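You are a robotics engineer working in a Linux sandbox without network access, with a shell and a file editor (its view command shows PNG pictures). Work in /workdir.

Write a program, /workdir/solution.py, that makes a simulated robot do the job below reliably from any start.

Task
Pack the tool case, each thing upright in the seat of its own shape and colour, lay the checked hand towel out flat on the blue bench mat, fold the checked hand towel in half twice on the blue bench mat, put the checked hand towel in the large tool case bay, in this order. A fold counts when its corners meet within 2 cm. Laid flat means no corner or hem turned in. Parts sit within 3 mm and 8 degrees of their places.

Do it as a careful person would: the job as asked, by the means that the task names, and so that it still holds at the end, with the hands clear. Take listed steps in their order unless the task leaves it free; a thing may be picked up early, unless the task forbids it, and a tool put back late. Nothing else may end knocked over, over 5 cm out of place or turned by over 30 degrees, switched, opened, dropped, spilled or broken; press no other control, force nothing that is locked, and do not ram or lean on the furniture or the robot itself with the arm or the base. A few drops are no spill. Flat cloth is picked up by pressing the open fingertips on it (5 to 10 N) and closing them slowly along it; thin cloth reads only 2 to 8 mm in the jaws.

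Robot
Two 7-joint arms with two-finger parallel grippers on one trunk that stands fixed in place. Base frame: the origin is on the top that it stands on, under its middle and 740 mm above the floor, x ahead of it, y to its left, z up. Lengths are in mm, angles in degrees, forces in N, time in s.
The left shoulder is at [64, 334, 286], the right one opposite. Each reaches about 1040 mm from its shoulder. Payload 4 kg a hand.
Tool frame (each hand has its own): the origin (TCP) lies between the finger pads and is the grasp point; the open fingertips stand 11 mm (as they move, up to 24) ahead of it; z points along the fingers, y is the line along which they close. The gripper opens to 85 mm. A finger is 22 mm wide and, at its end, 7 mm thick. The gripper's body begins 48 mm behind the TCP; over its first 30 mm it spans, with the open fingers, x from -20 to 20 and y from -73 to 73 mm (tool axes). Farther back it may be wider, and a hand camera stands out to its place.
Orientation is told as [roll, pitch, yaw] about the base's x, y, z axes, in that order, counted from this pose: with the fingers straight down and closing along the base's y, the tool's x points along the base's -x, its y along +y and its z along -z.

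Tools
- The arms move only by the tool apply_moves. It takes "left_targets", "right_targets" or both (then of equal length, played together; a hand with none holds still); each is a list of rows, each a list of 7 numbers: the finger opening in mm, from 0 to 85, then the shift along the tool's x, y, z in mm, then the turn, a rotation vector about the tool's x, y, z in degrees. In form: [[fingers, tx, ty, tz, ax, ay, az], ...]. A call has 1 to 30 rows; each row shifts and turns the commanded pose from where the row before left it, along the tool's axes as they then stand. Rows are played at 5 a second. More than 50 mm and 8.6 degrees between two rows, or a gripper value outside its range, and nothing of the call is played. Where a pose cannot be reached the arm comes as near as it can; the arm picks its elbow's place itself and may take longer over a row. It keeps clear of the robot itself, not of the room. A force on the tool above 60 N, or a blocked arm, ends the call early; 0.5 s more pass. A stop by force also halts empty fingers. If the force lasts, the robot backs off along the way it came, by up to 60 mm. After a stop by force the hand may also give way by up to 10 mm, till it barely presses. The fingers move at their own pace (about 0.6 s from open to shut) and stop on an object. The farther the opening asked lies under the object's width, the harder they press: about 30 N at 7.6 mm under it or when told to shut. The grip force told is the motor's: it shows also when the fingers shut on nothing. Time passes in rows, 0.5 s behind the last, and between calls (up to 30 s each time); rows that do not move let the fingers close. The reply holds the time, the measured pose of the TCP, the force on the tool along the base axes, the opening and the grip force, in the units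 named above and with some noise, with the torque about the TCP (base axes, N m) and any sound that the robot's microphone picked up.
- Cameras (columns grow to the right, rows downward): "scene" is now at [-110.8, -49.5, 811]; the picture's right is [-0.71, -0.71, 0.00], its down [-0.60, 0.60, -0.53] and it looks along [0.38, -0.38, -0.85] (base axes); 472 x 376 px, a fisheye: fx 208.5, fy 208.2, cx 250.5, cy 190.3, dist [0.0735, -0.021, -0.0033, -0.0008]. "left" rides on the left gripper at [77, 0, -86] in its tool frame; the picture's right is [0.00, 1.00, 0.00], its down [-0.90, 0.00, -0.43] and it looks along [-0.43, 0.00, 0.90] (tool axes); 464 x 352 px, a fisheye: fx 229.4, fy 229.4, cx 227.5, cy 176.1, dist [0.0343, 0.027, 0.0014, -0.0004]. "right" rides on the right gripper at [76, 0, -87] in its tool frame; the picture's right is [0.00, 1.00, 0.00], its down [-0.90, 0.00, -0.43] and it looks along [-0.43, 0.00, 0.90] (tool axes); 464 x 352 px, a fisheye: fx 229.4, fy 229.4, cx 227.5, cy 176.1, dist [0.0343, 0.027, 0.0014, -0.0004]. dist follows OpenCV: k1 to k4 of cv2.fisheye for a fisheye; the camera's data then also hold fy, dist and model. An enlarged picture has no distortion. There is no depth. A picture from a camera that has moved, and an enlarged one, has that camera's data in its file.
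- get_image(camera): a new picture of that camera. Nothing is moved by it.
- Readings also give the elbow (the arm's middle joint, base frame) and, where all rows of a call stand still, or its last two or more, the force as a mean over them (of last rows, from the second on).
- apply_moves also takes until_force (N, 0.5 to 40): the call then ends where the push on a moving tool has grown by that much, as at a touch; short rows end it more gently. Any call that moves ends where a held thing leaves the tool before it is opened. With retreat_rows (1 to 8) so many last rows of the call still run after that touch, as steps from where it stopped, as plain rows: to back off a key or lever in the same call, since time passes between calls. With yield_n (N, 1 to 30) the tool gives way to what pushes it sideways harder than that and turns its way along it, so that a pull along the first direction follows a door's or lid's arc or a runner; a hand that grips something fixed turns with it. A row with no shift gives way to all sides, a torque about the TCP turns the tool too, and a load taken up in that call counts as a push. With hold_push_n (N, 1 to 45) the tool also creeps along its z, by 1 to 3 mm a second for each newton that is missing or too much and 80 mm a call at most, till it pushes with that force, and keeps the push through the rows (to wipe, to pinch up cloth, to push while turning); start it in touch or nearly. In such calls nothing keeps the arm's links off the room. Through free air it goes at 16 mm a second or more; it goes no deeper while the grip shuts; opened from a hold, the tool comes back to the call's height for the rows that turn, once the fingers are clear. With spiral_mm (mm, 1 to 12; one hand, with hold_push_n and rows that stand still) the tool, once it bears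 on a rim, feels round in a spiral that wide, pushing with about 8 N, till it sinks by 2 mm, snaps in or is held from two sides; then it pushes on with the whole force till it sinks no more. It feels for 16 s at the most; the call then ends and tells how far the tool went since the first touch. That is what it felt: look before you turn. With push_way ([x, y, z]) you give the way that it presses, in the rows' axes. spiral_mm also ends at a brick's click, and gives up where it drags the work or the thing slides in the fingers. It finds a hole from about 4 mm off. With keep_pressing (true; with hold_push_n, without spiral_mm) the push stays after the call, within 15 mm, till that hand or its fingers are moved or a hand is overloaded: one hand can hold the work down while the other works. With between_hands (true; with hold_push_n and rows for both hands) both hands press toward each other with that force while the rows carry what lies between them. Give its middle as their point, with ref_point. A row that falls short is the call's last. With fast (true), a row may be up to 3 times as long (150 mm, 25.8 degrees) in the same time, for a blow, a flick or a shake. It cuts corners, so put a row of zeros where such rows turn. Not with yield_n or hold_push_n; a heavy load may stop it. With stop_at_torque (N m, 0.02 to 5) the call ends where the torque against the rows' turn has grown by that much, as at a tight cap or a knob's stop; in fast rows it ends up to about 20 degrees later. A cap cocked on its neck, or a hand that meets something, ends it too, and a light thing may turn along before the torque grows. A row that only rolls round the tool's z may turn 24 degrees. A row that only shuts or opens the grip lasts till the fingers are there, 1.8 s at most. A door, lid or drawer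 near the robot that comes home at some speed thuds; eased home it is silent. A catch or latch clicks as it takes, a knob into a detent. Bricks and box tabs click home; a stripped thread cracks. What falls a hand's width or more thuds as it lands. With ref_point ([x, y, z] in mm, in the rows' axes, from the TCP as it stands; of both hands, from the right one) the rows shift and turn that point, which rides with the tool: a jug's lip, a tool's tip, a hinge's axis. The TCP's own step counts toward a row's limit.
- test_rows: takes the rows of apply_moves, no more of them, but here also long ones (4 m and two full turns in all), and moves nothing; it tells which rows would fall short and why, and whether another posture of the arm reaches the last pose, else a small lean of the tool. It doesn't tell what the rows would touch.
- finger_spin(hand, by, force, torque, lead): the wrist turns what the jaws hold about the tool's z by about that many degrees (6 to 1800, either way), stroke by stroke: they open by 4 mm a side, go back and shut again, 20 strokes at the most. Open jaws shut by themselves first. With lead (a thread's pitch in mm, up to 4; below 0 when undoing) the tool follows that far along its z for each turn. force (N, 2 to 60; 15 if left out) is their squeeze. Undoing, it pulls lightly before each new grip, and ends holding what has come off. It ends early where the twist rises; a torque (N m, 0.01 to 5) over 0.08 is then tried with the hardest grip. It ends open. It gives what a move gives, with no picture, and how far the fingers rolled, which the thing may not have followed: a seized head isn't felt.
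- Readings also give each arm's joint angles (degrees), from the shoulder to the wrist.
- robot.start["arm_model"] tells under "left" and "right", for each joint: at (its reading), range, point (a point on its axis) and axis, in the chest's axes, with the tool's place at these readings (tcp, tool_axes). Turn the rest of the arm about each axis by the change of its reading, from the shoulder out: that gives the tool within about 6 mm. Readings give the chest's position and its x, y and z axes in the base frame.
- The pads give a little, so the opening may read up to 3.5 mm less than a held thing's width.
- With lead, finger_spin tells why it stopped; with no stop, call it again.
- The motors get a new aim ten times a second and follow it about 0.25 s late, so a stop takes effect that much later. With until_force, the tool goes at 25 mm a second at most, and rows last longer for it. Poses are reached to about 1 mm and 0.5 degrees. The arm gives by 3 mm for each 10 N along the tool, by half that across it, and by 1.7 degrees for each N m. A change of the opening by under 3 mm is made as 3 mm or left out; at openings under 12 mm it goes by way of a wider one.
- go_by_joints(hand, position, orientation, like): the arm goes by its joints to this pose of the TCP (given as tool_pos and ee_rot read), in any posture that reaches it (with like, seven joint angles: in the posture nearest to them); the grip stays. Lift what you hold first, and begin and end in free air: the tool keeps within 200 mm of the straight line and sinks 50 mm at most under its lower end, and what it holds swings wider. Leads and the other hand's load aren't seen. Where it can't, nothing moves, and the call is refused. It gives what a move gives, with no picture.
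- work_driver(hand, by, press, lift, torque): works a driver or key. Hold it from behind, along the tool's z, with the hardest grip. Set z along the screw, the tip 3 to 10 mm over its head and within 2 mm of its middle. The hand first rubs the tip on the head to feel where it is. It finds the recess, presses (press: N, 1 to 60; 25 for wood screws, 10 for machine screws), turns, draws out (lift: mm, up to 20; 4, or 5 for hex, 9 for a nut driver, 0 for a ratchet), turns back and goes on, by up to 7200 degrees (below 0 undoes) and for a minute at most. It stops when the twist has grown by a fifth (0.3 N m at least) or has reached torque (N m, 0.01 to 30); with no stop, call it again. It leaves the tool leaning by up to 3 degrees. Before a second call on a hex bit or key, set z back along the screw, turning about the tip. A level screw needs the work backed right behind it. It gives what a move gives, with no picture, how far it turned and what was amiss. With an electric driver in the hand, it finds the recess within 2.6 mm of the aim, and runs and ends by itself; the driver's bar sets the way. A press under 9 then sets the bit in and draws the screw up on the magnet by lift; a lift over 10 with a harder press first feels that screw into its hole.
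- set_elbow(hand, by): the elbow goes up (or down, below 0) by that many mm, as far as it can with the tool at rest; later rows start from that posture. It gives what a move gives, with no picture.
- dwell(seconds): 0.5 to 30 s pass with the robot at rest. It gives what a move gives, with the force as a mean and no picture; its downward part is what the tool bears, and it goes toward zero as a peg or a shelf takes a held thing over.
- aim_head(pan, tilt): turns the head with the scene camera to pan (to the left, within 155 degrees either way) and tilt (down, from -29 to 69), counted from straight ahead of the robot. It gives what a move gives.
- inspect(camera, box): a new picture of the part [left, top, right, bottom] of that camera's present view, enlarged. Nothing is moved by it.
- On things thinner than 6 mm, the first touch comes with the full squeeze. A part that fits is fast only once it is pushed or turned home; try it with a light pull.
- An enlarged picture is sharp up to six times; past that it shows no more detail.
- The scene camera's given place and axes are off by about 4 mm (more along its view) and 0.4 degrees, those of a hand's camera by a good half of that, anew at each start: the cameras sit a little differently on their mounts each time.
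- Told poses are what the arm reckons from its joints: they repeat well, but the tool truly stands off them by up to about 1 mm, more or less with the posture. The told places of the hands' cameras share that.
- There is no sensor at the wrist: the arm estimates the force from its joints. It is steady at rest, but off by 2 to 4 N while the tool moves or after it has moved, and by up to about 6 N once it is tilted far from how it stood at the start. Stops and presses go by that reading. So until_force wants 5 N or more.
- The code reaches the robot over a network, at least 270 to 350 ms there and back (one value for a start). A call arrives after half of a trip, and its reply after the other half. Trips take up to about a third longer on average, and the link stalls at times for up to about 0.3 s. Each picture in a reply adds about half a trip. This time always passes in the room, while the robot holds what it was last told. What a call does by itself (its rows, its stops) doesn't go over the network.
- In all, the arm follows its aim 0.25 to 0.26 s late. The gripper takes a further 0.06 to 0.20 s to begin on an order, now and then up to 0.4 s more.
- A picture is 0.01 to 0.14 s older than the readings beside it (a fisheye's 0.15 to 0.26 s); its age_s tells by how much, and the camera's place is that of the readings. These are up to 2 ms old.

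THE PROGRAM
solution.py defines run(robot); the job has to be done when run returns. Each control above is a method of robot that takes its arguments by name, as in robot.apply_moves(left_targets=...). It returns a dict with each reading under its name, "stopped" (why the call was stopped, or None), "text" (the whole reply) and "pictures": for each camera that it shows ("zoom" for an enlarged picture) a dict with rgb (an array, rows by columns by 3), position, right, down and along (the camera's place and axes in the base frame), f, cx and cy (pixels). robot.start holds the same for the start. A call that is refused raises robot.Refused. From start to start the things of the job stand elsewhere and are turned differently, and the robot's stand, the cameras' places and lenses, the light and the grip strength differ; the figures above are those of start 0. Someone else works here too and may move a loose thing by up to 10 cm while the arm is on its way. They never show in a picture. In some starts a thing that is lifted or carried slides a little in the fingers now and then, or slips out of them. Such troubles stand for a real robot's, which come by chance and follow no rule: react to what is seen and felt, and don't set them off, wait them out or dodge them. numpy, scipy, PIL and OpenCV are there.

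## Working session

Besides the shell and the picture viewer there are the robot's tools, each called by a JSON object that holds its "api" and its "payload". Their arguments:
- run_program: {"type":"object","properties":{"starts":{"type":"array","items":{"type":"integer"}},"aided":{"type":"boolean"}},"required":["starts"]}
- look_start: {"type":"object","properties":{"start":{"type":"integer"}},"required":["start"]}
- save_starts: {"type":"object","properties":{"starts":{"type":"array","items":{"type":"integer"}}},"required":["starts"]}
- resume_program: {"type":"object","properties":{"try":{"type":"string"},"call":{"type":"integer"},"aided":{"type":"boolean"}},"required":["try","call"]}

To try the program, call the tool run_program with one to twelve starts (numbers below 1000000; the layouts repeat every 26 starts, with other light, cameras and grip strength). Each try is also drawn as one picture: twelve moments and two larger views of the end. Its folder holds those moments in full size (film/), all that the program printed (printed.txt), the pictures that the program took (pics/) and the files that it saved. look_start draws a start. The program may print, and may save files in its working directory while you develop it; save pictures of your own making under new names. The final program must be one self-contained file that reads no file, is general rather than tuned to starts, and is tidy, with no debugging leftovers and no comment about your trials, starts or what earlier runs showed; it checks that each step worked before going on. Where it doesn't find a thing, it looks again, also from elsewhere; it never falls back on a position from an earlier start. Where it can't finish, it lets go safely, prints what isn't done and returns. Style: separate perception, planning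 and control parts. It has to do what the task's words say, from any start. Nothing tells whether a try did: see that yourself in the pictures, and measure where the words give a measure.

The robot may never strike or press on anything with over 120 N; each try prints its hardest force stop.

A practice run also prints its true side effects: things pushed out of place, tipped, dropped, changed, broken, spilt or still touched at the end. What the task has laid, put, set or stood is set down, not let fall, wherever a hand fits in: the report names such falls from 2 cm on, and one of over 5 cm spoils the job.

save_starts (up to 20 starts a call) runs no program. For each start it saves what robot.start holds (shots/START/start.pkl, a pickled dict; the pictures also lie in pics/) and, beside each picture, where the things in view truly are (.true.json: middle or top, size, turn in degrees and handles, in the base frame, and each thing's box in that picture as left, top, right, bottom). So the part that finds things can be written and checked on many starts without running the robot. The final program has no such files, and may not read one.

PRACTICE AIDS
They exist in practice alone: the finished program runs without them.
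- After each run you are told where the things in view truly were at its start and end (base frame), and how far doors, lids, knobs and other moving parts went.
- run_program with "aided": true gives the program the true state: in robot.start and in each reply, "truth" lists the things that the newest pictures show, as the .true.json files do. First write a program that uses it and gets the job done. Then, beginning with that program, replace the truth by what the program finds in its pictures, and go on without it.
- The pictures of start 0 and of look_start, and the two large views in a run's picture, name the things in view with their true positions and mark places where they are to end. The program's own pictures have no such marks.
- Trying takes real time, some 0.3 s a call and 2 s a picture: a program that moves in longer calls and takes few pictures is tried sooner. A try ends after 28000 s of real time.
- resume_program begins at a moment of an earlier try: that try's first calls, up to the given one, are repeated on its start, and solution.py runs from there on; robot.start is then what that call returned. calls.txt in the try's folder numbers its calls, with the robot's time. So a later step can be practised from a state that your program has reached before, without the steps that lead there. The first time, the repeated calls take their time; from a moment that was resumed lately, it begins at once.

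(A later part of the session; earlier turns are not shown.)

```bash
cd /workdir && cat src/z_run.py && cat dev/tail_drop.py && cat dev/tail_pack.py && cat dev/build.sh && cat dev/harness.py
```

```text
def run(robot):
    arms = Arms(robot)
    bench = Bench(arms)
    bench.find_mat()
    bench.park("left")
    bench.find_case()
    unpacked = Packer(bench).run()
    print("not packed:", [kind.name for kind in unpacked])
    job = TowelJob(bench)
    with suppress(Trouble):
        job.run()
    print("towel steps done:", job.STEPS[:job.done])
def begin(robot):
    arms=Arms(robot); bench=Bench(arms); bench.find_mat(); bench.park('left'); bench.find_case()
    return arms,bench
_sh=TowelJob.shows
def _shows(s,c,k):
    o=_sh(s,c,k); q=c.corners(ALONG)
    if o or k>1: corners_now(f'step{k} {o} sides {norm(np.roll(q,-1,0)-q).round().astype(int).tolist()}')
    return o
TowelJob.shows=_shows
def round_views(P,kind,at,tag):
    arms,bench=P.arms,P.bench; n=[]
    for psi,off,z in ((180,0,110),(45,125,85),(135,125,85),(225,125,85),(315,125,85)):
        psi+=heading(at-P.reach.shoulder[:2])
        if bench.go_to_look(at+(76-off)*unit(psi),z,psi): arms.close_view('right',at,75,20); n.append(_N[0])
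    log('SAMPLE',tag,kind.name,n,tr(kind.name),TRUTH[kind.name].get('foot_top_z'))
    return n
def dev(robot):
    arms,bench=begin(robot); J=TowelJob(bench); n=[0]; st=J.step
    def step(c,a):
        n[0]+=1
        if (n[0]>11 and J.done==0) or J.done==4: raise KeyError('enough')
        return st(c,a)
    J.step=step
    try: J.run()
    except (Trouble,KeyError) as t: print(t,J.done,n[0])
    SHOW_TOWEL[0]=False
    bench.park('left'); bench.park('right')
    P=Packer(bench); rng=np.random.default_rng(START+RUN*100); wanted=list(KINDS); P.search(wanted); samples=[]
    spots=[(600,-70),(600,30),(600,130),(500,-85),(400,-85)]
    while wanted:
        kind=min(wanted,key=P.awkwardness); wanted.remove(kind)
        for attempt in range(2):
          try:
            if kind not in P.loose: P.search([kind])
            arms.raise_elbow('right'); t=P.approach(kind); g=t.grip
            arms.settle('right',g.pose.shifted(z=kind.height+4)); arms.move({'right':[g.pose]},4.,until_force=12); arms.go({'right':[g.holding()]*2})
            things=P.things_but(kind); path=carry_path(t,things); onmat=attempt==1 and spots and kind is not KINDS[1]
            if onmat:
                s=np.array(spots.pop(0),float); psi=g.pose.psi if 110<g.pose.psi<250 else 180.
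                lean0=np.array(g.pose.lean)@unit(g.pose.psi); lean=lean0+(60 if lean0<=-5 or rng.random()<.5 else -60)
                p=Pose(at_height(s,55),psi,np.clip(lean,-60,55)*unit(psi),g.width-10)
                arms.go({'right':[path[0].shifted(z=30),p.but(z=110),p]},30.); arms.move({'right':[p.but(z=25)]},4.,until_force=7)
                q=arms.pose('right').but(grip=min(85,g.width+12)); arms.go({'right':[q,q,q,q.shifted(z=60)]}); where=s
            else:
                line=arms._steps({'right':path+[t.pose().but(z=path[-1].at[2])]},35.,8.)['right'][1:]
                ok=[i for i,p in enumerate(line) if i>1 and bench.case.body.beyond(p.at[:2])<25] or [len(line)-1]
                i=rng.choice(ok); rows=line[:i]+[p.but(grip=min(85,g.width+7)) for p in (line[i:]+[line[-1]]*3)[:4]]
                arms.move({'right':rows},50.); where=arms.pose('right').at[:2]
            P.let_go(); P.loose.pop(kind,None)
            bench.go_to_look(where,200); arms.close_view('right',where,170,20); w=_N[0]
            x=tr(kind.name); v=round_views(P,kind,x[:2]+rng.normal(0,5,2),'mat' if onmat else 'drop'); x=tr(kind.name)
            samples.append(dict(kind=kind.name,wide=w,views=v,truth=x,where=where,onmat=bool(onmat),mat=(bench.mat.at,bench.mat.yaw),case=(bench.case.body.at,bench.case.body.yaw),
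                seats={k.name:(bench.case.seat(k).at,bench.case.seat(k).yaw) for k in bench.case.layout},packed=[k.name for k in P.packed],loose={k.name:(p.at,p.yaw,p.foot) for k,p in P.loose.items()}))
            pickle.dump(samples,open('samples.pkl','wb'))
            foot=x[2]-kind.height/2
            if x[4]>3 or foot>7 or foot<-3:
                P.loose[kind]=Placed(replace(kind,length=kind.length+10,height=45,round=True),x[:2]); break
            P.loose[kind]=Placed(kind,x[:2],x[3],bench.foot_at(x[:2]),.9)
            if attempt==1 or rng.random()<.45:
                for _ in range(2):
                    if kind not in P.packed: P.pack(kind)
                break
          except Trouble as e:
            print(kind.name,e); P.let_go(); break
    SHOW_TOWEL[0]=True
    if J.done==4 and all(bench.case.body.beyond(tr(k.name)[:2])>0 or tr(k.name)[0]>855 for k in KINDS):
        c=J.hands.look(bench.mat.at,200.)
        if J.shows(c,4): J.shows(J.hands.look(J.folder.stow(c),140.),5)
trace('lower',lambda h:f'contact {h:.1f}',Packer)
def dev(robot):
    arms=Arms(robot); bench=Bench(arms); bench.find_mat(); bench.park('left'); bench.find_case()
    print('left',[k.name for k in Packer(bench).run()])
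#!/bin/bash
# build.sh [tail file]: dev build; build.sh final: clean build
cd /workdir
if [ "$1" = final ]; then cat src/*.py > solution.py; else cat src/*.py dev/harness.py dev/towel_trace.py $1 > solution.py; fi
python3 -m py_compile solution.py


# ---------------------------------------------------------------- dev harness
import os, pickle, time, traceback, sys
np.set_printoptions(precision=1, suppress=True, linewidth=220)
cv2.setNumThreads(1)
START = int(os.getcwd().split('start')[-1]) if 'start' in os.getcwd() else 0
_LOG = open('log.txt', 'w'); _T0 = time.time(); _A = [None]; _N = [0]; TRUTH = {}
def log(*a):
    A = _A[0]
    print(f"[{A.state['clock'] if A else 0:.0f}|{time.time()-_T0:.0f}|c{_N[0]}]", *a, file=_LOG, flush=True)
_print = print
def print(*a, **k):
    _print(*a, **k)
    if 'file' not in k: log('PRINT', *a)
def _caller():
    f = sys._getframe(2); names = []
    while f and len(names) < 3:
        if f.f_code.co_name not in ('go', 'move', '_move', 'run', '<lambda>', '_w', 'dev'): names.append(f.f_code.co_name)
        f = f.f_back
    return '<'.join(names[:2])
class Spy:
    def __init__(s, r): s.r = r; s.start = r.start; s.Refused = r.Refused; s.last = None; s.note(r.start)
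    def note(s, o):
        for t in o.get('truth', None) or []: TRUTH[t['name']] = t
        s.last = o
    def __getattr__(s, n):
        f = getattr(s.r, n)
        def g(**k):
            _N[0] += 1
            o = f(**k); s.note(o); return o
        return g
_init = Arms.__init__
def _i(s, r): _init(s, r); _A[0] = s
Arms.__init__ = _i
_mv = Arms.move
def _move(s, paths, step=45.0, **o):
    ok = _mv(s, paths, step, **o)
    extra = [l for l in s.state['text'].split('\n') if l and not l.startswith(('clock', 'left_', 'right_', 'chest', 'head', 'left joints', 'right joints', 'truth'))]
    log(_caller(), *[f"{h[0]} {s.pose(h).vector()} e{(s.pose(h).vector()-paths[h][-1].vector())[:4]} w{s.width(h)} gf{s.state[h+'_gripper_force']} F{s.force(h)} j{np.round(s.state[h+'_joint angles']).astype(int).tolist()} el{(np.array(s.state[h+'_elbow'])@s.frame)[1]:.0f}" for h in paths], (s.state['stopped'] or '')[:90], *[e[:150] for e in extra if not e.startswith('stopped')])
    return ok
Arms.move = _move
_re = Arms.raise_elbow
def _r(s, h):
    a = s.state[h+'_joint angles']; _re(s, h); b = s.state[h+'_joint angles']
    if a is not b: log('elbow', h, np.round(a), np.round(b), s.pose(h).vector())
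Arms.raise_elbow = _r
_te = Arms.tuck_left_elbow
def _t(s):
    a = s.state['left_joint angles']; _te(s); b = s.state['left_joint angles']
    if a is not b: log('elbow tuck', np.round(a), np.round(b), s.pose('left').vector())
Arms.tuck_left_elbow = _t
_can = Arms.can
def _c(s, paths):
    ok = _can(s, paths)
    if not ok: log('cannot', _caller(), [p.vector().round().astype(int).tolist() for h in paths for p in paths[h][:3]], s.robot.last['text'][:260].replace('\n', ' '))
    return ok
Arms.can = _c
def tr(name):
    t = TRUTH.get(name)
    if not t: return None
    F = _A[0].frame
    if 'own_corners' in t: return np.array(t['own_corners']) @ F
    return np.r_[np.array(t['centre']) @ F, t['yaw'] - heading(F[:2, 0]) + (90 if name == 'fuse carton' else 0), t['tilt']]
os.makedirs('views', exist_ok=True)
def _wrapview(name):
    f = getattr(Arms, name)
    def _w(s, *a, **k):
        v = f(s, *a, **k); who = _caller(); fresh = {t['name']: t for t in s.robot.last.get('truth', None) or []}
        pickle.dump(dict(picture=v.picture, position=v.position, axes=v.axes, solids=v.in_the_way, truth=fresh, frame=s.frame, who=who, args=a, pose={h: s.pose(h).vector() for h in HANDS}), open(f'views/{_N[0]:04d}.pkl', 'wb'))
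        t = fresh.get('checked hand towel')
        log('view', who, a[0], *([np.round(tr(t['name'])).astype(int).tolist(), 'open', t['lies_open'], 'top', t['top_z']] if t and SHOW_TOWEL[0] else []))
        return v
    setattr(Arms, name, _w)
SHOW_TOWEL = [False]
_wrapview('wide_view'); _wrapview('close_view')
def _show(p):
    if not isinstance(p, Placed): return p
    t = tr(p.kind.name) if p.kind.name != 'bench mat' else None
    return f"{p.kind.name} {p.at} yaw {p.yaw:.1f} foot {p.foot:.1f} s{p.score:.2f}" + (f" TRUE {t} err {p.at-t[:2]} {wrap(p.yaw-t[3],180):.1f}" if t is not None else '')
def trace(name, show=_show, owner=None):
    f = getattr(owner, name) if owner else globals()[name]
    def _w(*a, **k):
        o = f(*a, **k)
        if o is not None and (owner or sys._getframe(1).f_code.co_name not in ('find_part', 'find_seats', '<dictcomp>', 'find_case') or name == 'mount_error'): log(' ', name, show(o))
        return o
    if owner: setattr(owner, name, _w)
    else: globals()[name] = _w
for _n in ('find_part', 'fit_thing', 'fit_seat', 'find_large'): trace(_n)
trace('find_seats', lambda o: [(k.name.split()[1], p.at.round(1).tolist(), round(p.score, 2)) for k, p in o.items()])
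trace('mount_error', lambda o: (o[0].round(2).tolist(), [(k.name.split()[1], p.round(1).tolist()) for k, p in o[1].items()]))
trace('plan', lambda t: f"{t.grip.part.kind.name} grip {t.grip.pose.vector()} -> {t.pose().vector()} cost {t.grip.cost:.1f}/{t.cost:.1f} seated {t.seated}", Packer)
_run = globals().get('run')
def run(robot):
    try: (globals().get('dev') or _run)(Spy(robot))
    except BaseException:
        log(traceback.format_exc()); _print(traceback.format_exc()[-130:])
    log('end, cpu', time.process_time())
RUN = int(os.path.basename(os.getcwd())[:3]) if 'start' in os.getcwd() else 0
```

```bash
cd /workdir && cat src/a_base.py src/g_control.py
```

```text
"""Pack the tool case, then spread, fold and stow the checked hand towel.

All work is done in a bench frame that is found from the blue mat: it shares the
base frame's origin and z, and its first axis runs along the mat toward the case.
Lengths are in mm, angles in degrees, forces in N.
"""
from contextlib import suppress
from dataclasses import dataclass, replace
from functools import cached_property, lru_cache
from itertools import cycle, permutations, product

import cv2
import numpy as np
from scipy.ndimage import gaussian_filter1d, minimum_filter1d
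from scipy.optimize import least_squares
from scipy.spatial.transform import Rotation


# =============================================================================
# The things of the job, and plain geometry
# =============================================================================

@dataclass(frozen=True)
class Kind:
    """A part: its footprint, its heights and how it and its seat look."""
    name: str
    length: float
    width: float
    body: float          # height of the body that the fingers can hold
    height: float        # height with knob, posts or prongs
    coloured_from: float  # the part shows its own colour from this height up
    hue: float = None    # None for white and grey things
    spread: float = 13   # how far the hue strays with the light
    round: bool = False
    posts: bool = False  # gold posts on top
    pins: tuple = ()     # where posts or prongs stand
    bare: tuple = (0, 0)  # between these heights it shows bare metal
    bore: float = 0.0
    either_way: bool = False  # top and bottom look alike
    sure: float = 0.7    # from this score on, a fit of its attitude counts


KINDS = (
    Kind("meter battery", 46, 26, 17, 17, 0, hue=268, spread=24),
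    Kind("tape roll", 50, 50, 19, 19, 0, hue=230, round=True, bore=34, either_way=True),
    Kind("flux tin", 38, 38, 22, 22, 16, hue=30, spread=14, round=True, bare=(0, 16), sure=0.4),
    Kind("fuse carton", 46, 26, 24, 24, 0, hue=128, spread=36),
    Kind("aerial splitter", 52, 30, 18, 28, 17, posts=True, pins=((-15, 0), (0, 0), (15, 0)), sure=0.95),
    Kind("solder reel", 28, 28, 30, 30, 28, hue=359, spread=16, round=True, bare=(2.5, 27.5), either_way=True),
    Kind("signal finder", 82, 52, 28, 34, 0, hue=53, spread=15),
    Kind("power adaptor", 68, 40, 30, 46, 29, pins=((18, -9.5), (18, 9.5))),
)

MAT = Kind("bench mat", 456, 336, 3, 3, 0, hue=209)
CASE = Kind("tool case", 330, 250, 36, 36, 0)
CASE_FLOOR, CASE_WALL, BAY_LENGTH = 5.0, 5.0, 172.0
RIM_TOP, RIM_PLAY = 15.0, 1.5


def unit(angle):
    angle = np.radians(angle)
    return np.stack([np.cos(angle), np.sin(angle)], -1)


def heading(vector):
    return np.degrees(np.arctan2(vector[..., 1], vector[..., 0]))


def wrap(angle, period=360.0):
    return (angle + period / 2) % period - period / 2


def turned(points, angle):
    """Points in the plane, turned about the origin; both arguments broadcast."""
    c, s = np.cos(np.radians(angle)), np.sin(np.radians(angle))
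    x, y = points[..., 0], points[..., 1]
    return np.stack([c * x - s * y, s * x + c * y], -1)


def norm(vectors):
    return np.linalg.norm(vectors, axis=-1)


def at_height(points, z):
    points = np.asarray(points, float)
    return np.concatenate([points, np.broadcast_to(z, points.shape[:-1])[..., None]], -1)


def about_z(angle):
    return Rotation.from_euler("z", angle, degrees=True).as_matrix()


@dataclass(eq=False)
class Placed:
    """Where a part or its seat is: middle, direction of its length, height of its foot."""
    kind: Kind
    at: np.ndarray
    yaw: float = 0.0
    foot: float = 0.0
    score: float = 0.0

    def outward(self, points):
        """From the thing's own axes to the bench's."""
        return self.at + turned(np.asarray(points, float), self.yaw)

    def inward(self, points):
        return turned(points - self.at, -self.yaw)

    def corners(self):
        if self.kind.round:
            return self.outward(outline(self.kind, 16)[0])
        return self.outward(np.array([(1, 1), (-1, 1), (-1, -1), (1, -1)]) * [self.kind.length / 2, self.kind.width / 2])

    def beyond(self, points):
        """How far points in the plane lie outside the footprint; below 0 inside."""
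        local = self.inward(points)
        if self.kind.round:
            return norm(local) - self.kind.length / 2
        over = np.abs(local) - np.array([self.kind.length, self.kind.width]) / 2
        return norm(np.maximum(over, 0)) + np.minimum(over.max(-1), 0)


def outline(kind, count=64):
    """Points round a part's footprint, with their outward normals."""
    if kind.round:
        normals = unit(np.arange(count) * 360.0 / count)
        return normals * kind.length / 2, normals
    half = np.array([kind.length, kind.width]) / 2
    points, normals = [], []
    for axis in (0, 1):
        share = half[1 - axis] / half.sum()
        along = np.linspace(-1, 1, max(4, round(count * share / 2))) * (half[1 - axis] - 3)
        for sign in (-1, 1):
            normal = np.eye(2)[axis] * sign
            points.append(normal * half + np.outer(along, np.eye(2)[1 - axis]))
            normals.append(np.tile(normal, (len(along), 1)))
    return np.vstack(points), np.vstack(normals)


@dataclass(frozen=True, eq=False)
class Pose:
    """A hand's pose and opening.

    psi is the way that the hand's camera looks; it is not wrapped, so it also tells how
    far the wrist is wound. lean is the way and the angle of the fingers off straight down.
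    """
    at: np.ndarray
    psi: float
    lean: np.ndarray = (0.0, 0.0)
    grip: float = 85.0

    @staticmethod
    def of(vector):
        return Pose(vector[:3], vector[3], vector[4:6], vector[6])

    @staticmethod
    def by_axes(at, axes, grip):
        lean = unit(heading(axes[:2, 2])) * np.degrees(np.arccos(np.clip(-axes[2, 2], -1, 1)))
        spin = FINGERS_DOWN @ Pose(at, 0.0, lean).axes().T @ axes @ FINGERS_DOWN
        return Pose(at, heading(spin[:2, 0]), lean, grip)

    @staticmethod
    def by_tips(point, z, psi, lean=(0.0, 0.0), grip=0.0):
        """The pose that has the middle of the fingertips over a point, at this height."""
        return Pose(at_height(point, z), psi, np.array(lean, float), grip).backed(tip_reach(grip))

    def tips(self):
        return self.backed(-tip_reach(self.grip)).at

    def vector(self):
        return np.array([*self.at, self.psi, *self.lean, self.grip], float)

    def axes(self):
        tilt = Rotation.from_rotvec([self.lean[1], -self.lean[0], 0], degrees=True).as_matrix()
        return tilt @ about_z(self.psi) @ FINGERS_DOWN

    def but(self, z=None, **changes):
        pose = replace(self, **changes)
        return pose if z is None else replace(pose, at=at_height(pose.at[:2], z))

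    def shifted(self, x=0.0, y=0.0, z=0.0):
        return self.but(at=np.add(self.at, [x, y, z]))

    def backed(self, distance):
        return self.but(at=self.at - distance * self.axes()[:, 2])

    def opened(self, grip, still):
        """The pose with another opening and the fingertips as low; the finger that stands this way stays put."""
        pose = self.backed(tip_reach(grip) - tip_reach(self.grip))
        return pose.shifted(*(still * (self.grip - grip) / 2)).but(grip=grip)

    def carried(self, source, target, turn):
        """The pose that takes what is held from one foot point to another, upright."""
        return self.but(at=target + about_z(turn) @ (self.at - source), psi=self.psi + turn,
                        lean=turned(np.asarray(self.lean, float), turn))


HANDS = ("left", "right")
FINGERS_DOWN = np.diag([-1.0, 1.0, -1.0])
HAND_CAMERA = np.array([75.7, 0.0, -86.2])


def tip_reach(opening):
    """How far the fingertips stand ahead of the TCP: they swing forward as they close."""
    return 11 + 0.93 * (np.sqrt(57.15 ** 2 - (opening / 2 - 5) ** 2) - 43.1)


# =============================================================================
# Control: arms and cameras
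# =============================================================================

class Trouble(Exception):
    """A step didn't work out."""


class Arms:
    """Moves the hands to poses in the bench frame, and takes their cameras' pictures."""

    def __init__(self, robot):
        self.robot, self.state = robot, robot.start
        self.grip = {hand: 85.0 for hand in HANDS}
        self.camera_error = {hand: np.zeros(6) for hand in HANDS}
        self.cameras = {}
        self.set_frame(0.0)

    def set_frame(self, yaw):
        self.frame = about_z(yaw)
        start = self.robot.start
        chest = (np.array(start["chest position"]) @ self.frame, self.frame.T @ np.array(start["chest axes"]).T)
        self.reach = {hand: Reach(start["arm_model"][hand], *chest) for hand in HANDS}
        self.psi = {}

    def pose(self, hand):
        """The hand's measured pose, with the opening that it was last told."""
        turn = Rotation.from_euler("xyz", self.state[hand + "_ee_rot"], degrees=True).as_matrix()
        pose = Pose.by_axes(np.array(self.state[hand + "_tool_pos"]) @ self.frame,
                            self.frame.T @ turn @ FINGERS_DOWN, self.grip[hand])
        if hand not in self.psi:
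            return self.reach[hand].unwound(pose)
        return pose.but(psi=self.psi[hand] + wrap(pose.psi - self.psi[hand]))

    def width(self, hand):
        return self.state[hand + "_gripper_width"]

    def holds(self, hand):
        return self.state[hand + "_gripper_force"] > 5 and self.width(hand) > self.grip[hand] + 3

    def force(self, hand):
        return np.array(self.state[hand + "_contact_force"]) @ self.frame

    def _steps(self, paths, step, turn):
        """Waypoints cut into rows that both hands play together, each list led by the present pose."""
        lines = {hand: [self.pose(hand).vector()] for hand in paths}
        for targets in zip(*paths.values()):
            changes = {hand: target.vector() - lines[hand][-1] for hand, target in zip(paths, targets)}
            count = max(max(norm(c[:3]) / step, (abs(c[3]) + norm(c[4:6])) / turn) for c in changes.values())
            count = max(1, int(np.ceil(count - 0.03)))
            for hand, change in changes.items():
                lines[hand] += list(lines[hand][-1] + np.outer(np.arange(1, count + 1) / count, change))
        return {hand: [Pose.of(vector) for vector in line] for hand, line in lines.items()}

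    @staticmethod
    def _rows(poses):
        rows = []
        for before, after in zip(poses, poses[1:]):
            axes = before.axes()
            turn = Rotation.from_matrix(axes.T @ after.axes()).as_rotvec(degrees=True)
            rows.append([float(x) for x in (np.clip(after.grip, 0, 85), *((after.at - before.at) @ axes), *turn)])
        return rows

    def move(self, paths, step=45.0, **options):
        """Play each hand's list of poses; False if the move was stopped on the way."""
        lines = self._steps(paths, step, 8.0)
        count = len(next(iter(lines.values()))) - 1
        for first in range(0, count, 30):
            chunk = {hand: line[first:first + 31] for hand, line in lines.items()}
            self.state = self.robot.apply_moves(
                **{hand + "_targets": self._rows(poses) for hand, poses in chunk.items()}, **options)
            for hand, poses in chunk.items():
                self.grip[hand], self.psi[hand] = poses[-1].grip, poses[len(poses) // 2].psi
            if self.state["stopped"]:
                return False
        return True

    def go(self, paths, step=45.0):
        """A move through free air."""
        if not self.move(paths, step):
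            raise Trouble(f"a move was stopped: {self.state['stopped']}")

    def rest(self):
        self.state = self.robot.dwell(seconds=0.5)

    def settle(self, hand, pose):
        """Go to a pose, and once more if the hand comes to rest beside it."""
        for _ in range(3):
            self.go({hand: [pose]}, 25.0)
            now = self.pose(hand)
            if norm((now.at - pose.at)[:2]) < 0.8 and abs(now.psi - pose.psi) < 1:
                break

    def raise_elbow(self, hand):
        """Undo the sideways drift of the elbow that long ways leave behind."""
        if abs(self.state[hand + "_joint angles"][2]) > 25:
            with suppress(self.robot.Refused):
                self.state = self.robot.set_elbow(hand=hand, by=150)

    def tuck_left_elbow(self):
        """Swing the left elbow toward the middle, away from the wall that it drifts to."""
        joints = list(self.state["left_joint angles"])
        if joints[2] < 14:
            joints[2] += 2.6 * (20 - joints[2])
            with suppress(self.robot.Refused):
                self.state = self.robot.go_by_joints(hand="left", position=self.state["left_tool_pos"],
                                                     orientation=self.state["left_ee_rot"], like=joints)

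    def can(self, paths):
        lines = self._steps(paths, 400.0, 45.0)
        try:
            reply = self.robot.test_rows(**{hand + "_targets": self._rows(line) for hand, line in lines.items()})
        except self.robot.Refused:
            return False
        return "fall short" not in reply["text"]

    def _view(self, picture, camera):
        axes = self.frame.T @ np.array([picture["right"], picture["down"], picture["along"]], float).T
        if camera not in HANDS:
            return View(picture, np.array(picture["position"]) @ self.frame, axes)
        pose = self.pose(camera)
        solids = [pose.at + solid @ pose.axes().T for solid in hand_solids(round(self.width(camera)))[:5]]
        view = View(picture, pose.at + pose.axes() @ HAND_CAMERA, axes, solids)
        return view.corrected(self.camera_error[camera])

    def wide_view(self, camera):
        self.rest()
        view = self._view(self.robot.get_image(camera=camera)["pictures"][camera], camera)
        if camera in HANDS:
            self.cameras[camera] = (view.picture, self.pose(camera).axes().T @ view.axes)
        return view

    def camera_at(self, hand, pose):
        """The hand's camera as it would stand at a pose."""
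        if hand not in self.cameras:
            self.wide_view(hand)
        picture, axes = self.cameras[hand]
        return View(picture, pose.at + pose.axes() @ HAND_CAMERA, pose.axes() @ axes)

    def close_view(self, hand, middle, radius, z=0.0):
        """An enlarged picture of a circle on the bench."""
        camera = self.camera_at(hand, self.pose(hand))
        size = np.array(camera.picture["rgb"].shape[1::-1])
        pixels = np.clip(camera.pixels(at_height(middle + radius * unit(np.arange(0, 360, 30)), z)), 0, size)
        side = np.clip(np.ptp(pixels, axis=0).max(), 60, 320)
        corner = np.clip((pixels.min(0) + pixels.max(0) - side) / 2, 0, size - side)
        box = [int(x) for x in (*corner, *(corner + side))]
        self.rest()
        return self._view(self.robot.inspect(camera=hand, box=box)["pictures"]["zoom"], hand)
```

```bash
cd /workdir && cat src/i_towel.py src/j_fold.py src/k_towel_job.py
```

```text
# =============================================================================
# The job: spreading, folding and stowing the towel
# =============================================================================

class TowelHands:
    """Looks at the towel, pinches it and lets it go."""

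    def __init__(self, bench):
        self.bench, self.arms = bench, bench.arms
        self.far_side = bench.mat.at[1] + MAT.width / 2 + 190

    def find(self):
        """Find the towel in a wide picture, from over the mat or from beside it."""
        mat = self.bench.mat
        for offset in ((230, 200), (60, 100), (230, -100), (400, 200), (-100, 200)):
            if self.bench.go_to_look(mat.outward(offset), 350):
                cloth = Cloth.find(self.arms.wide_view("right"), mat.outward([100, 70]), 900, mat)
                if cloth and cloth.spread > 0.08:
                    return cloth.middle, 170.0
        raise Trouble("the towel is not to be seen")

    def look(self, middle=None, radius=280.0):
        """The whole towel from above, with the hands out of the way."""
        self.bench.park("left")
        for _ in range(4):
            if middle is None:
                middle, radius = self.find()
            psi, cloth = 270 if radius > 180 else 180, None
            spot = np.minimum(middle + 0.2 * radius * unit(psi), [np.inf, self.far_side - 110])
            if self.bench.go_to_look(spot, 340, psi):
                view = self.arms.close_view("right", middle, radius + 20)
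                cloth = Cloth.find(view, middle, 2 * radius + 120, self.bench.mat)
            if cloth and cloth.whole:
                self.far_side = max(self.far_side, cloth.outline[:, 1].max() - 40)
                return cloth
            middle, radius = (cloth.middle, min(300.0, radius + 60)) if cloth else (None, None)
        raise Trouble("the towel can't be seen whole")

    def pinch_pose(self, pinch, flip=0):
        z = self.bench.foot_at(pinch.at) + tip_reach(pinch.opening) + 2
        return Pose(at_height(pinch.at, z), pinch.ridge + flip, grip=pinch.opening)

    def has_room(self, pose):
        points = pose.at + np.vstack(hand_solids(pose.grip)) @ pose.axes().T
        things = self.bench.case.walls() + [self.bench.case.seat(kind) for kind in self.bench.case.layout]
        return max(points[:, 1].max(), pose.at[1] + 60) < self.far_side and clearance(pose, things) > 3

    def hover(self, poses):
        """The right hand goes first, since it stands over the towel."""
        arms = self.arms
        poses = {hand: arms.reach[hand].unwound(pose) for hand, pose in poses.items()}
        arms.go({"right": [poses["right"].backed(90)]})
        arms.raise_elbow("right")
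        if "left" in poses:
            arms.tuck_left_elbow()
            arms.go({"left": [poses["left"].backed(90)]})
            arms.tuck_left_elbow()

    def correction(self, hand, pinch):
        """How far a pinch's tip lies from where it was seen before, by a look from close by."""
        tip = pinch.tip
        cloth = Cloth.find(self.arms.close_view(hand, tip.at, 75), tip.at, 200, self.bench.mat)
        shifts = [other.at - tip.at for other in cloth.tips if other.inward @ tip.inward > 0.7] if cloth else []
        shift = min(shifts, key=norm, default=None)
        if shift is not None and norm(shift) < 22:
            return shift
        if cloth and cloth.covers(pinch.at[None])[0] and cloth.turned_in(pinch.at) < 40:
            return np.zeros(2)
        raise Trouble("it is not where it was")

    def sighted(self, hand, hold):
        """The hold, by its edge as the hand's camera sees it from close by."""
        cloth = Cloth.find(self.arms.close_view(hand, hold.edge, 60), hold.edge, 160, self.bench.mat, 6.0)
        depth = cloth.depth_to_edge(hold.edge, hold.inward) if cloth else None
        if depth is None or abs(depth) > 15:
            raise Trouble("its edge is not where it was")
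        return replace(hold, edge=hold.edge + depth * hold.inward)

    def touch(self, poses):
        """Bring the open fingertips down on the cloth."""
        poses = {hand: self.arms.reach[hand].unwound(pose) for hand, pose in poses.items()}
        self.arms.go({hand: [pose.shifted(z=22)] for hand, pose in poses.items()})
        self.arms.move({hand: [pose.shifted(z=-1)] for hand, pose in poses.items()}, 5.0, until_force=10)

    def pinch(self, poses):
        """Press lightly and close along the cloth, which takes up one layer or an edge."""
        arms = self.arms
        self.touch(poses)
        arms.move({hand: [arms.pose(hand)] * 4 + [arms.pose(hand).but(grip=0)] * 3 for hand in poses}, hold_push_n=7)
        self.still_holding(poses)

    def press(self, poses, push):
        """Pin the cloth under the open fingertips."""
        self.touch(poses)
        self.arms.move({hand: [self.arms.pose(hand)] * 4 for hand in poses}, hold_push_n=push, keep_pressing=True)

    def gather(self, hand, push, inward=np.zeros(2)):
        """Close the pressed fingers slowly; the finger that stands inward stays there."""
        pose = self.arms.pose(hand)
        rows = [pose.opened(grip, inward) for grip in np.linspace(pose.grip, 12, int(pose.grip / 5) - 1)]
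        self.arms.move({hand: [pose] * 3 + rows + [rows[-1].but(grip=0)] * 3}, hold_push_n=push)
        self.still_holding([hand])

    def lift_off(self, hands):
        for _ in range(2):
            if self.arms.move({hand: [self.arms.pose(hand).but(z=120)] for hand in hands}, 25.0):
                break

    def still_holding(self, hands):
        if any(self.arms.width(hand) < 1.5 for hand in hands):
            raise Trouble("the fingers hold no cloth")

    def in_reach(self, hand, path):
        return [self.arms.reach[hand].eased(pose, 12.0) for pose in path]

    def carry(self, paths, step):
        self.arms.go({hand: self.in_reach(hand, path) for hand, path in paths.items()}, step)
        self.still_holding(paths)

    def lay(self, ends, laying, step=20.0):
        """Lift what is pinched, lay it down, and let it go."""
        paths = {hand: laying.path(self.arms.pose(hand), end) for hand, end in ends.items()}
        self.carry({hand: path[:3] for hand, path in paths.items()}, step)
        self.arms.rest()
        self.carry({hand: path[3:6] for hand, path in paths.items()}, 14.0)
        self.carry({hand: path[6:] for hand, path in paths.items()}, step)
        self.release(ends)

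    def release(self, hands):
        """Open and withdraw; a leaning hand keeps its lower finger still, then draws it from under the cloth."""
        opening, leaving = {}, {}
        for hand in hands:
            pose = self.arms.pose(hand)
            _, across, along = pose.axes().T
            upper = across * np.clip(2.5 * across[2], -1, 1)
            opening[hand] = [pose.shifted(*(upper * grip / 2)).but(grip=grip) for grip in (17.0, 34.0, 34.0)]
            clear = opening[hand][-1].shifted(*(-35 * upper[:2] - 12 * along[:2]), 35 - 20 * norm(upper))
            leaving[hand] = [clear, clear.but(z=max(clear.at[2], 130))]
        self.arms.move(opening)
        for _ in range(2):
            if self.arms.move(leaving, 22.0):
                break

    def give_up(self):
        """Set down on the mat whatever is still held, and open the hands."""
        arms, mat = self.arms, self.bench.mat
        shut = {hand: arms.pose(hand) for hand in HANDS if arms.grip[hand] == 0}
        if any(arms.width(hand) > 1.5 and pose.at[2] > 60 for hand, pose in shut.items()):
            middle = np.mean([pose.at[:2] for pose in shut.values()], 0)
            shift = mat.outward([0, 60]) - middle
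            arms.move({hand: [pose.shifted(z=40), pose.shifted(*shift, 40)] for hand, pose in shut.items()}, 25.0)
            arms.move({hand: self.in_reach(hand, [pose.shifted(*shift).but(z=50)]) for hand, pose in shut.items()}, 25.0)
        self.release([hand for hand in HANDS if hand in shut or arms.pose(hand).at[2] < 100] or ["right"])


class Spreader:
    """Opens the towel out by hanging it from its corners and laying it down again."""

    def __init__(self, hands):
        self.hands, self.bench, self.arms = hands, hands.bench, hands.arms
        self.missed, self.done = [], []

    def run(self, cloth, loose=()):
        """Move the towel once; tells where it should then lie. If it is folded, loose tells the ways to its corners."""
        slides = sliding(cloth, self.bench.mat)
        if slides:
            return self.slide(slides)
        choices = holds(cloth, self.bench.mat, self.missed, self.done)
        hold, poses, ends, laying = self.plan((peelings(cloth, loose) if loose else []) + choices)
        self.missed += [pinch.tip.at for pinch in hold.pinches if pinch.tip]
        self.hands.hover(poses)
        shifts = {hand: self.hands.correction(hand, pinch) if pinch.tip else np.zeros(2)
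                  for hand, pinch in zip(poses, hold.pinches)}
        self.hands.pinch({hand: pose.shifted(*shifts[hand]) for hand, pose in poses.items()})
        self.hands.lay(ends, laying, 30.0)
        self.missed, self.done = [], self.done + [hold.name]
        return np.mean([end.at[:2] for end in ends.values()], 0) + laying.hang / 2 * laying.trailing

    def plan(self, choices):
        """The most promising hold that the arms can make, with the hands' poses at its start and its end."""
        for hold in choices:
            hold = replace(hold, pinches=sorted(hold.pinches, key=lambda pinch: pinch.at @ [1, -0.5]))
            places, laying = spreading(hold, self.bench.mat)
            turn = wrap(heading(laying.trailing) - heading(hold.body))
            poses, ends, paths = {}, {}, {}
            for hand, pinch, place in zip(HANDS[-len(places):], hold.pinches, places):
                reach, options = self.arms.reach[hand], []
                for flip in (0, 180):
                    pose = reach.unwound(self.hands.pinch_pose(pinch, flip))
                    end = Pose.by_tips(place, MAT.height, pose.psi + turn)
                    path = self.hands.in_reach(hand, laying.path(pose, end))
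                    winding = max(abs(reach.winding(step)) for step in path)
                    if arm_cost(reach, pose) < np.inf and winding < 168 and self.hands.has_room(pose):
                        options.append((max(arm_cost(reach, pose), winding / 100), pose, end, path))
                if options:
                    _, poses[hand], ends[hand], paths[hand] = min(options, key=lambda option: option[0])
            if len(poses) == len(places) and self.arms.can(
                    {hand: [poses[hand].but(z=110), poses[hand]] + paths[hand] for hand in poses}):
                return hold, poses, ends, laying
        raise Trouble("no hold on it is in reach")

    def slide(self, slides):
        """Draw the towel onto the mat under the fingertips; what is turned under at its far side rolls out."""
        arms = self.arms
        poses = {hand: Pose.by_tips(start, MAT.height + 2, 180.0, grip=16.0) for hand, (start, _) in slides.items()}
        self.hands.hover(poses)
        self.hands.touch(poses)
        rows = {}
        for hand, (start, end) in slides.items():
            pose = arms.pose(hand)
            rows[hand] = [pose] * 3 + self.hands.in_reach(hand, [pose.shifted(*step) for step in np.linspace(0, end - start, 7)])
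        arms.move(rows, 14.0, hold_push_n=6)
        self.hands.lift_off(slides)
        return self.bench.mat.at


class Folder:
    """Folds the towel by lifting it along its middle, and stows it. Each step tells where it then lies."""

    def __init__(self, hands):
        self.hands, self.bench, self.arms = hands, hands.bench, hands.arms

    def smooth_corners(self, cloth):
        """Press the corners flat from above, since they keep the curl that a pinch has given them."""
        arms, hands = self.arms, self.hands
        for presses in corner_presses(cloth):
            hands.hover({hand: pose for hand, (pose, _) in presses.items()})
            arms.go({hand: [pose.shifted(*(-7 * way), 28)] for hand, (pose, way) in presses.items()})
            arms.move({hand: [pose.shifted(z=-1)] for hand, (pose, _) in presses.items()}, 5.0, until_force=10)
            arms.move({hand: [arms.pose(hand)] * 5 for hand in presses}, hold_push_n=12)
            hands.lift_off(presses)
        return cloth.middle

    def fold_lengthwise(self, cloth):
        hands, holds = self.hands, first_fold(cloth)
        hands.hover({hand: hold.pose() for hand, hold in holds.items()})
        holds = {hand: hands.sighted(hand, hold) for hand, hold in holds.items()}
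        hands.pinch({hand: hold.pose() for hand, hold in holds.items()})
        return self.lay(*first_laying(holds, self.bench.mat))

    def fold_across(self, cloth):
        """The fold is raised at the spine first: only then do both layers rise between the fingers at the hems."""
        arms, hands, hems, rise = self.arms, self.hands, second_fold(cloth), 55.0
        hands.hover({"left": spine_hold(hems).pose().shifted(*(-35 * hems.inward), 10), "right": hems.pose()})
        hems = hands.sighted("right", hems)
        hands.press({"left": spine_hold(hems).pose(), "right": hems.pose()}, 11.0)
        apart = (arms.pose("left").tips() - arms.pose("right").tips())[:2] @ hems.inward
        hands.gather("left", 11.0)
        spine, start = arms.pose("left"), arms.pose("right")
        inward = (np.sqrt(apart ** 2 - rise ** 2) - apart) * hems.inward
        hands.carry({"left": [spine.shifted(z=10), spine.shifted(*inward, rise)]}, 15.0)
        for _ in range(3):
            hands.gather("right", 24.0)
            hands.carry({"left": [spine.shifted(z=rise)], "right": [arms.pose("right").shifted(z=rise)]}, 15.0)
            if arms.width("right") > 3.0:
                break
            arms.move({"left": [spine.shifted(*inward, rise)] * 2,
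                       "right": [start.shifted(z=24).but(grip=0), start.shifted(z=18)]}, 15.0)
            hands.press({"right": start}, 11.0)
        return self.lay(*second_laying(apart, self.bench.mat))

    def lay(self, ends, laying):
        self.hands.lay(ends, laying)
        return np.mean([end.tips()[:2] for end in ends.values()], 0) + 0.43 * laying.hang * laying.trailing

    def stow(self, cloth):
        hands, hold = self.hands, packet_hold(cloth)
        hands.hover({"right": hold.pose()})
        hold = hands.sighted("right", hold)
        hands.press({"right": hold.pose()}, 10.0)
        hands.gather("right", STOW["grip"], hold.inward)
        way, down = into_bay(self.arms.pose("right"), hold.inward, self.bench.case)
        hands.carry({"right": way}, 20.0)
        hands.carry({"right": down}, 14.0)
        hands.release(["right"])
        return self.bench.case.bay_middle()


class TowelJob:
    """Takes the towel through its steps, and looks after each how far it has truly got."""

    STEPS = ("laid flat", "smoothed", "folded once", "folded twice", "put in the bay")
    LOOSE_CORNERS = {3: ((-1, -1), (1, -1)), 4: ((1, -1),), 5: ((-1, -1),)}

    def __init__(self, bench):
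        self.bench, self.hands = bench, TowelHands(bench)
        self.spreader, self.folder = Spreader(self.hands), Folder(self.hands)
        self.done = 0

    def shows(self, cloth, steps):
        """Whether the towel looks as it should after so many steps."""
        mat = self.bench.mat
        if steps == 5:
            return self.bench.case.body.beyond(cloth.outline).max() < 0
        if steps <= 2:
            return cloth.lies_flat() and cloth.lies_on(mat)
        return cloth.lies_folded(TOWEL_LENGTH / (steps - 2), TOWEL_WIDTH / 2) and cloth.lies_on(mat)

    def step(self, cloth, amiss):
        """Do the next step, or undo the one that went amiss; tells the middle and the radius of the place to look at then."""
        if self.done == 0:
            return self.spreader.run(cloth, self.LOOSE_CORNERS.get(amiss, ())), 280.0
        self.spreader.done = []
        fold, radius = ((self.folder.smooth_corners, 280.0), (self.folder.fold_lengthwise, 220.0),
                        (self.folder.fold_across, 140.0), (self.folder.stow, 140.0))[self.done - 1]
        return fold(cloth), radius

    def run(self):
        place, hoped = (), 1
        for _ in range(60):
            cloth = self.hands.look(*place)
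            self.done = next((steps for steps in (hoped, self.done, 1) if steps and self.shows(cloth, steps)), 0)
            if self.done == len(self.STEPS):
                return
            try:
                place, hoped = self.step(cloth, hoped), self.done + 1
            except Trouble as trouble:
                print(f"towel, to be {self.STEPS[self.done]}: {trouble}")
                self.hands.give_up()
                place, hoped = (cloth.middle, 240.0), 1
```

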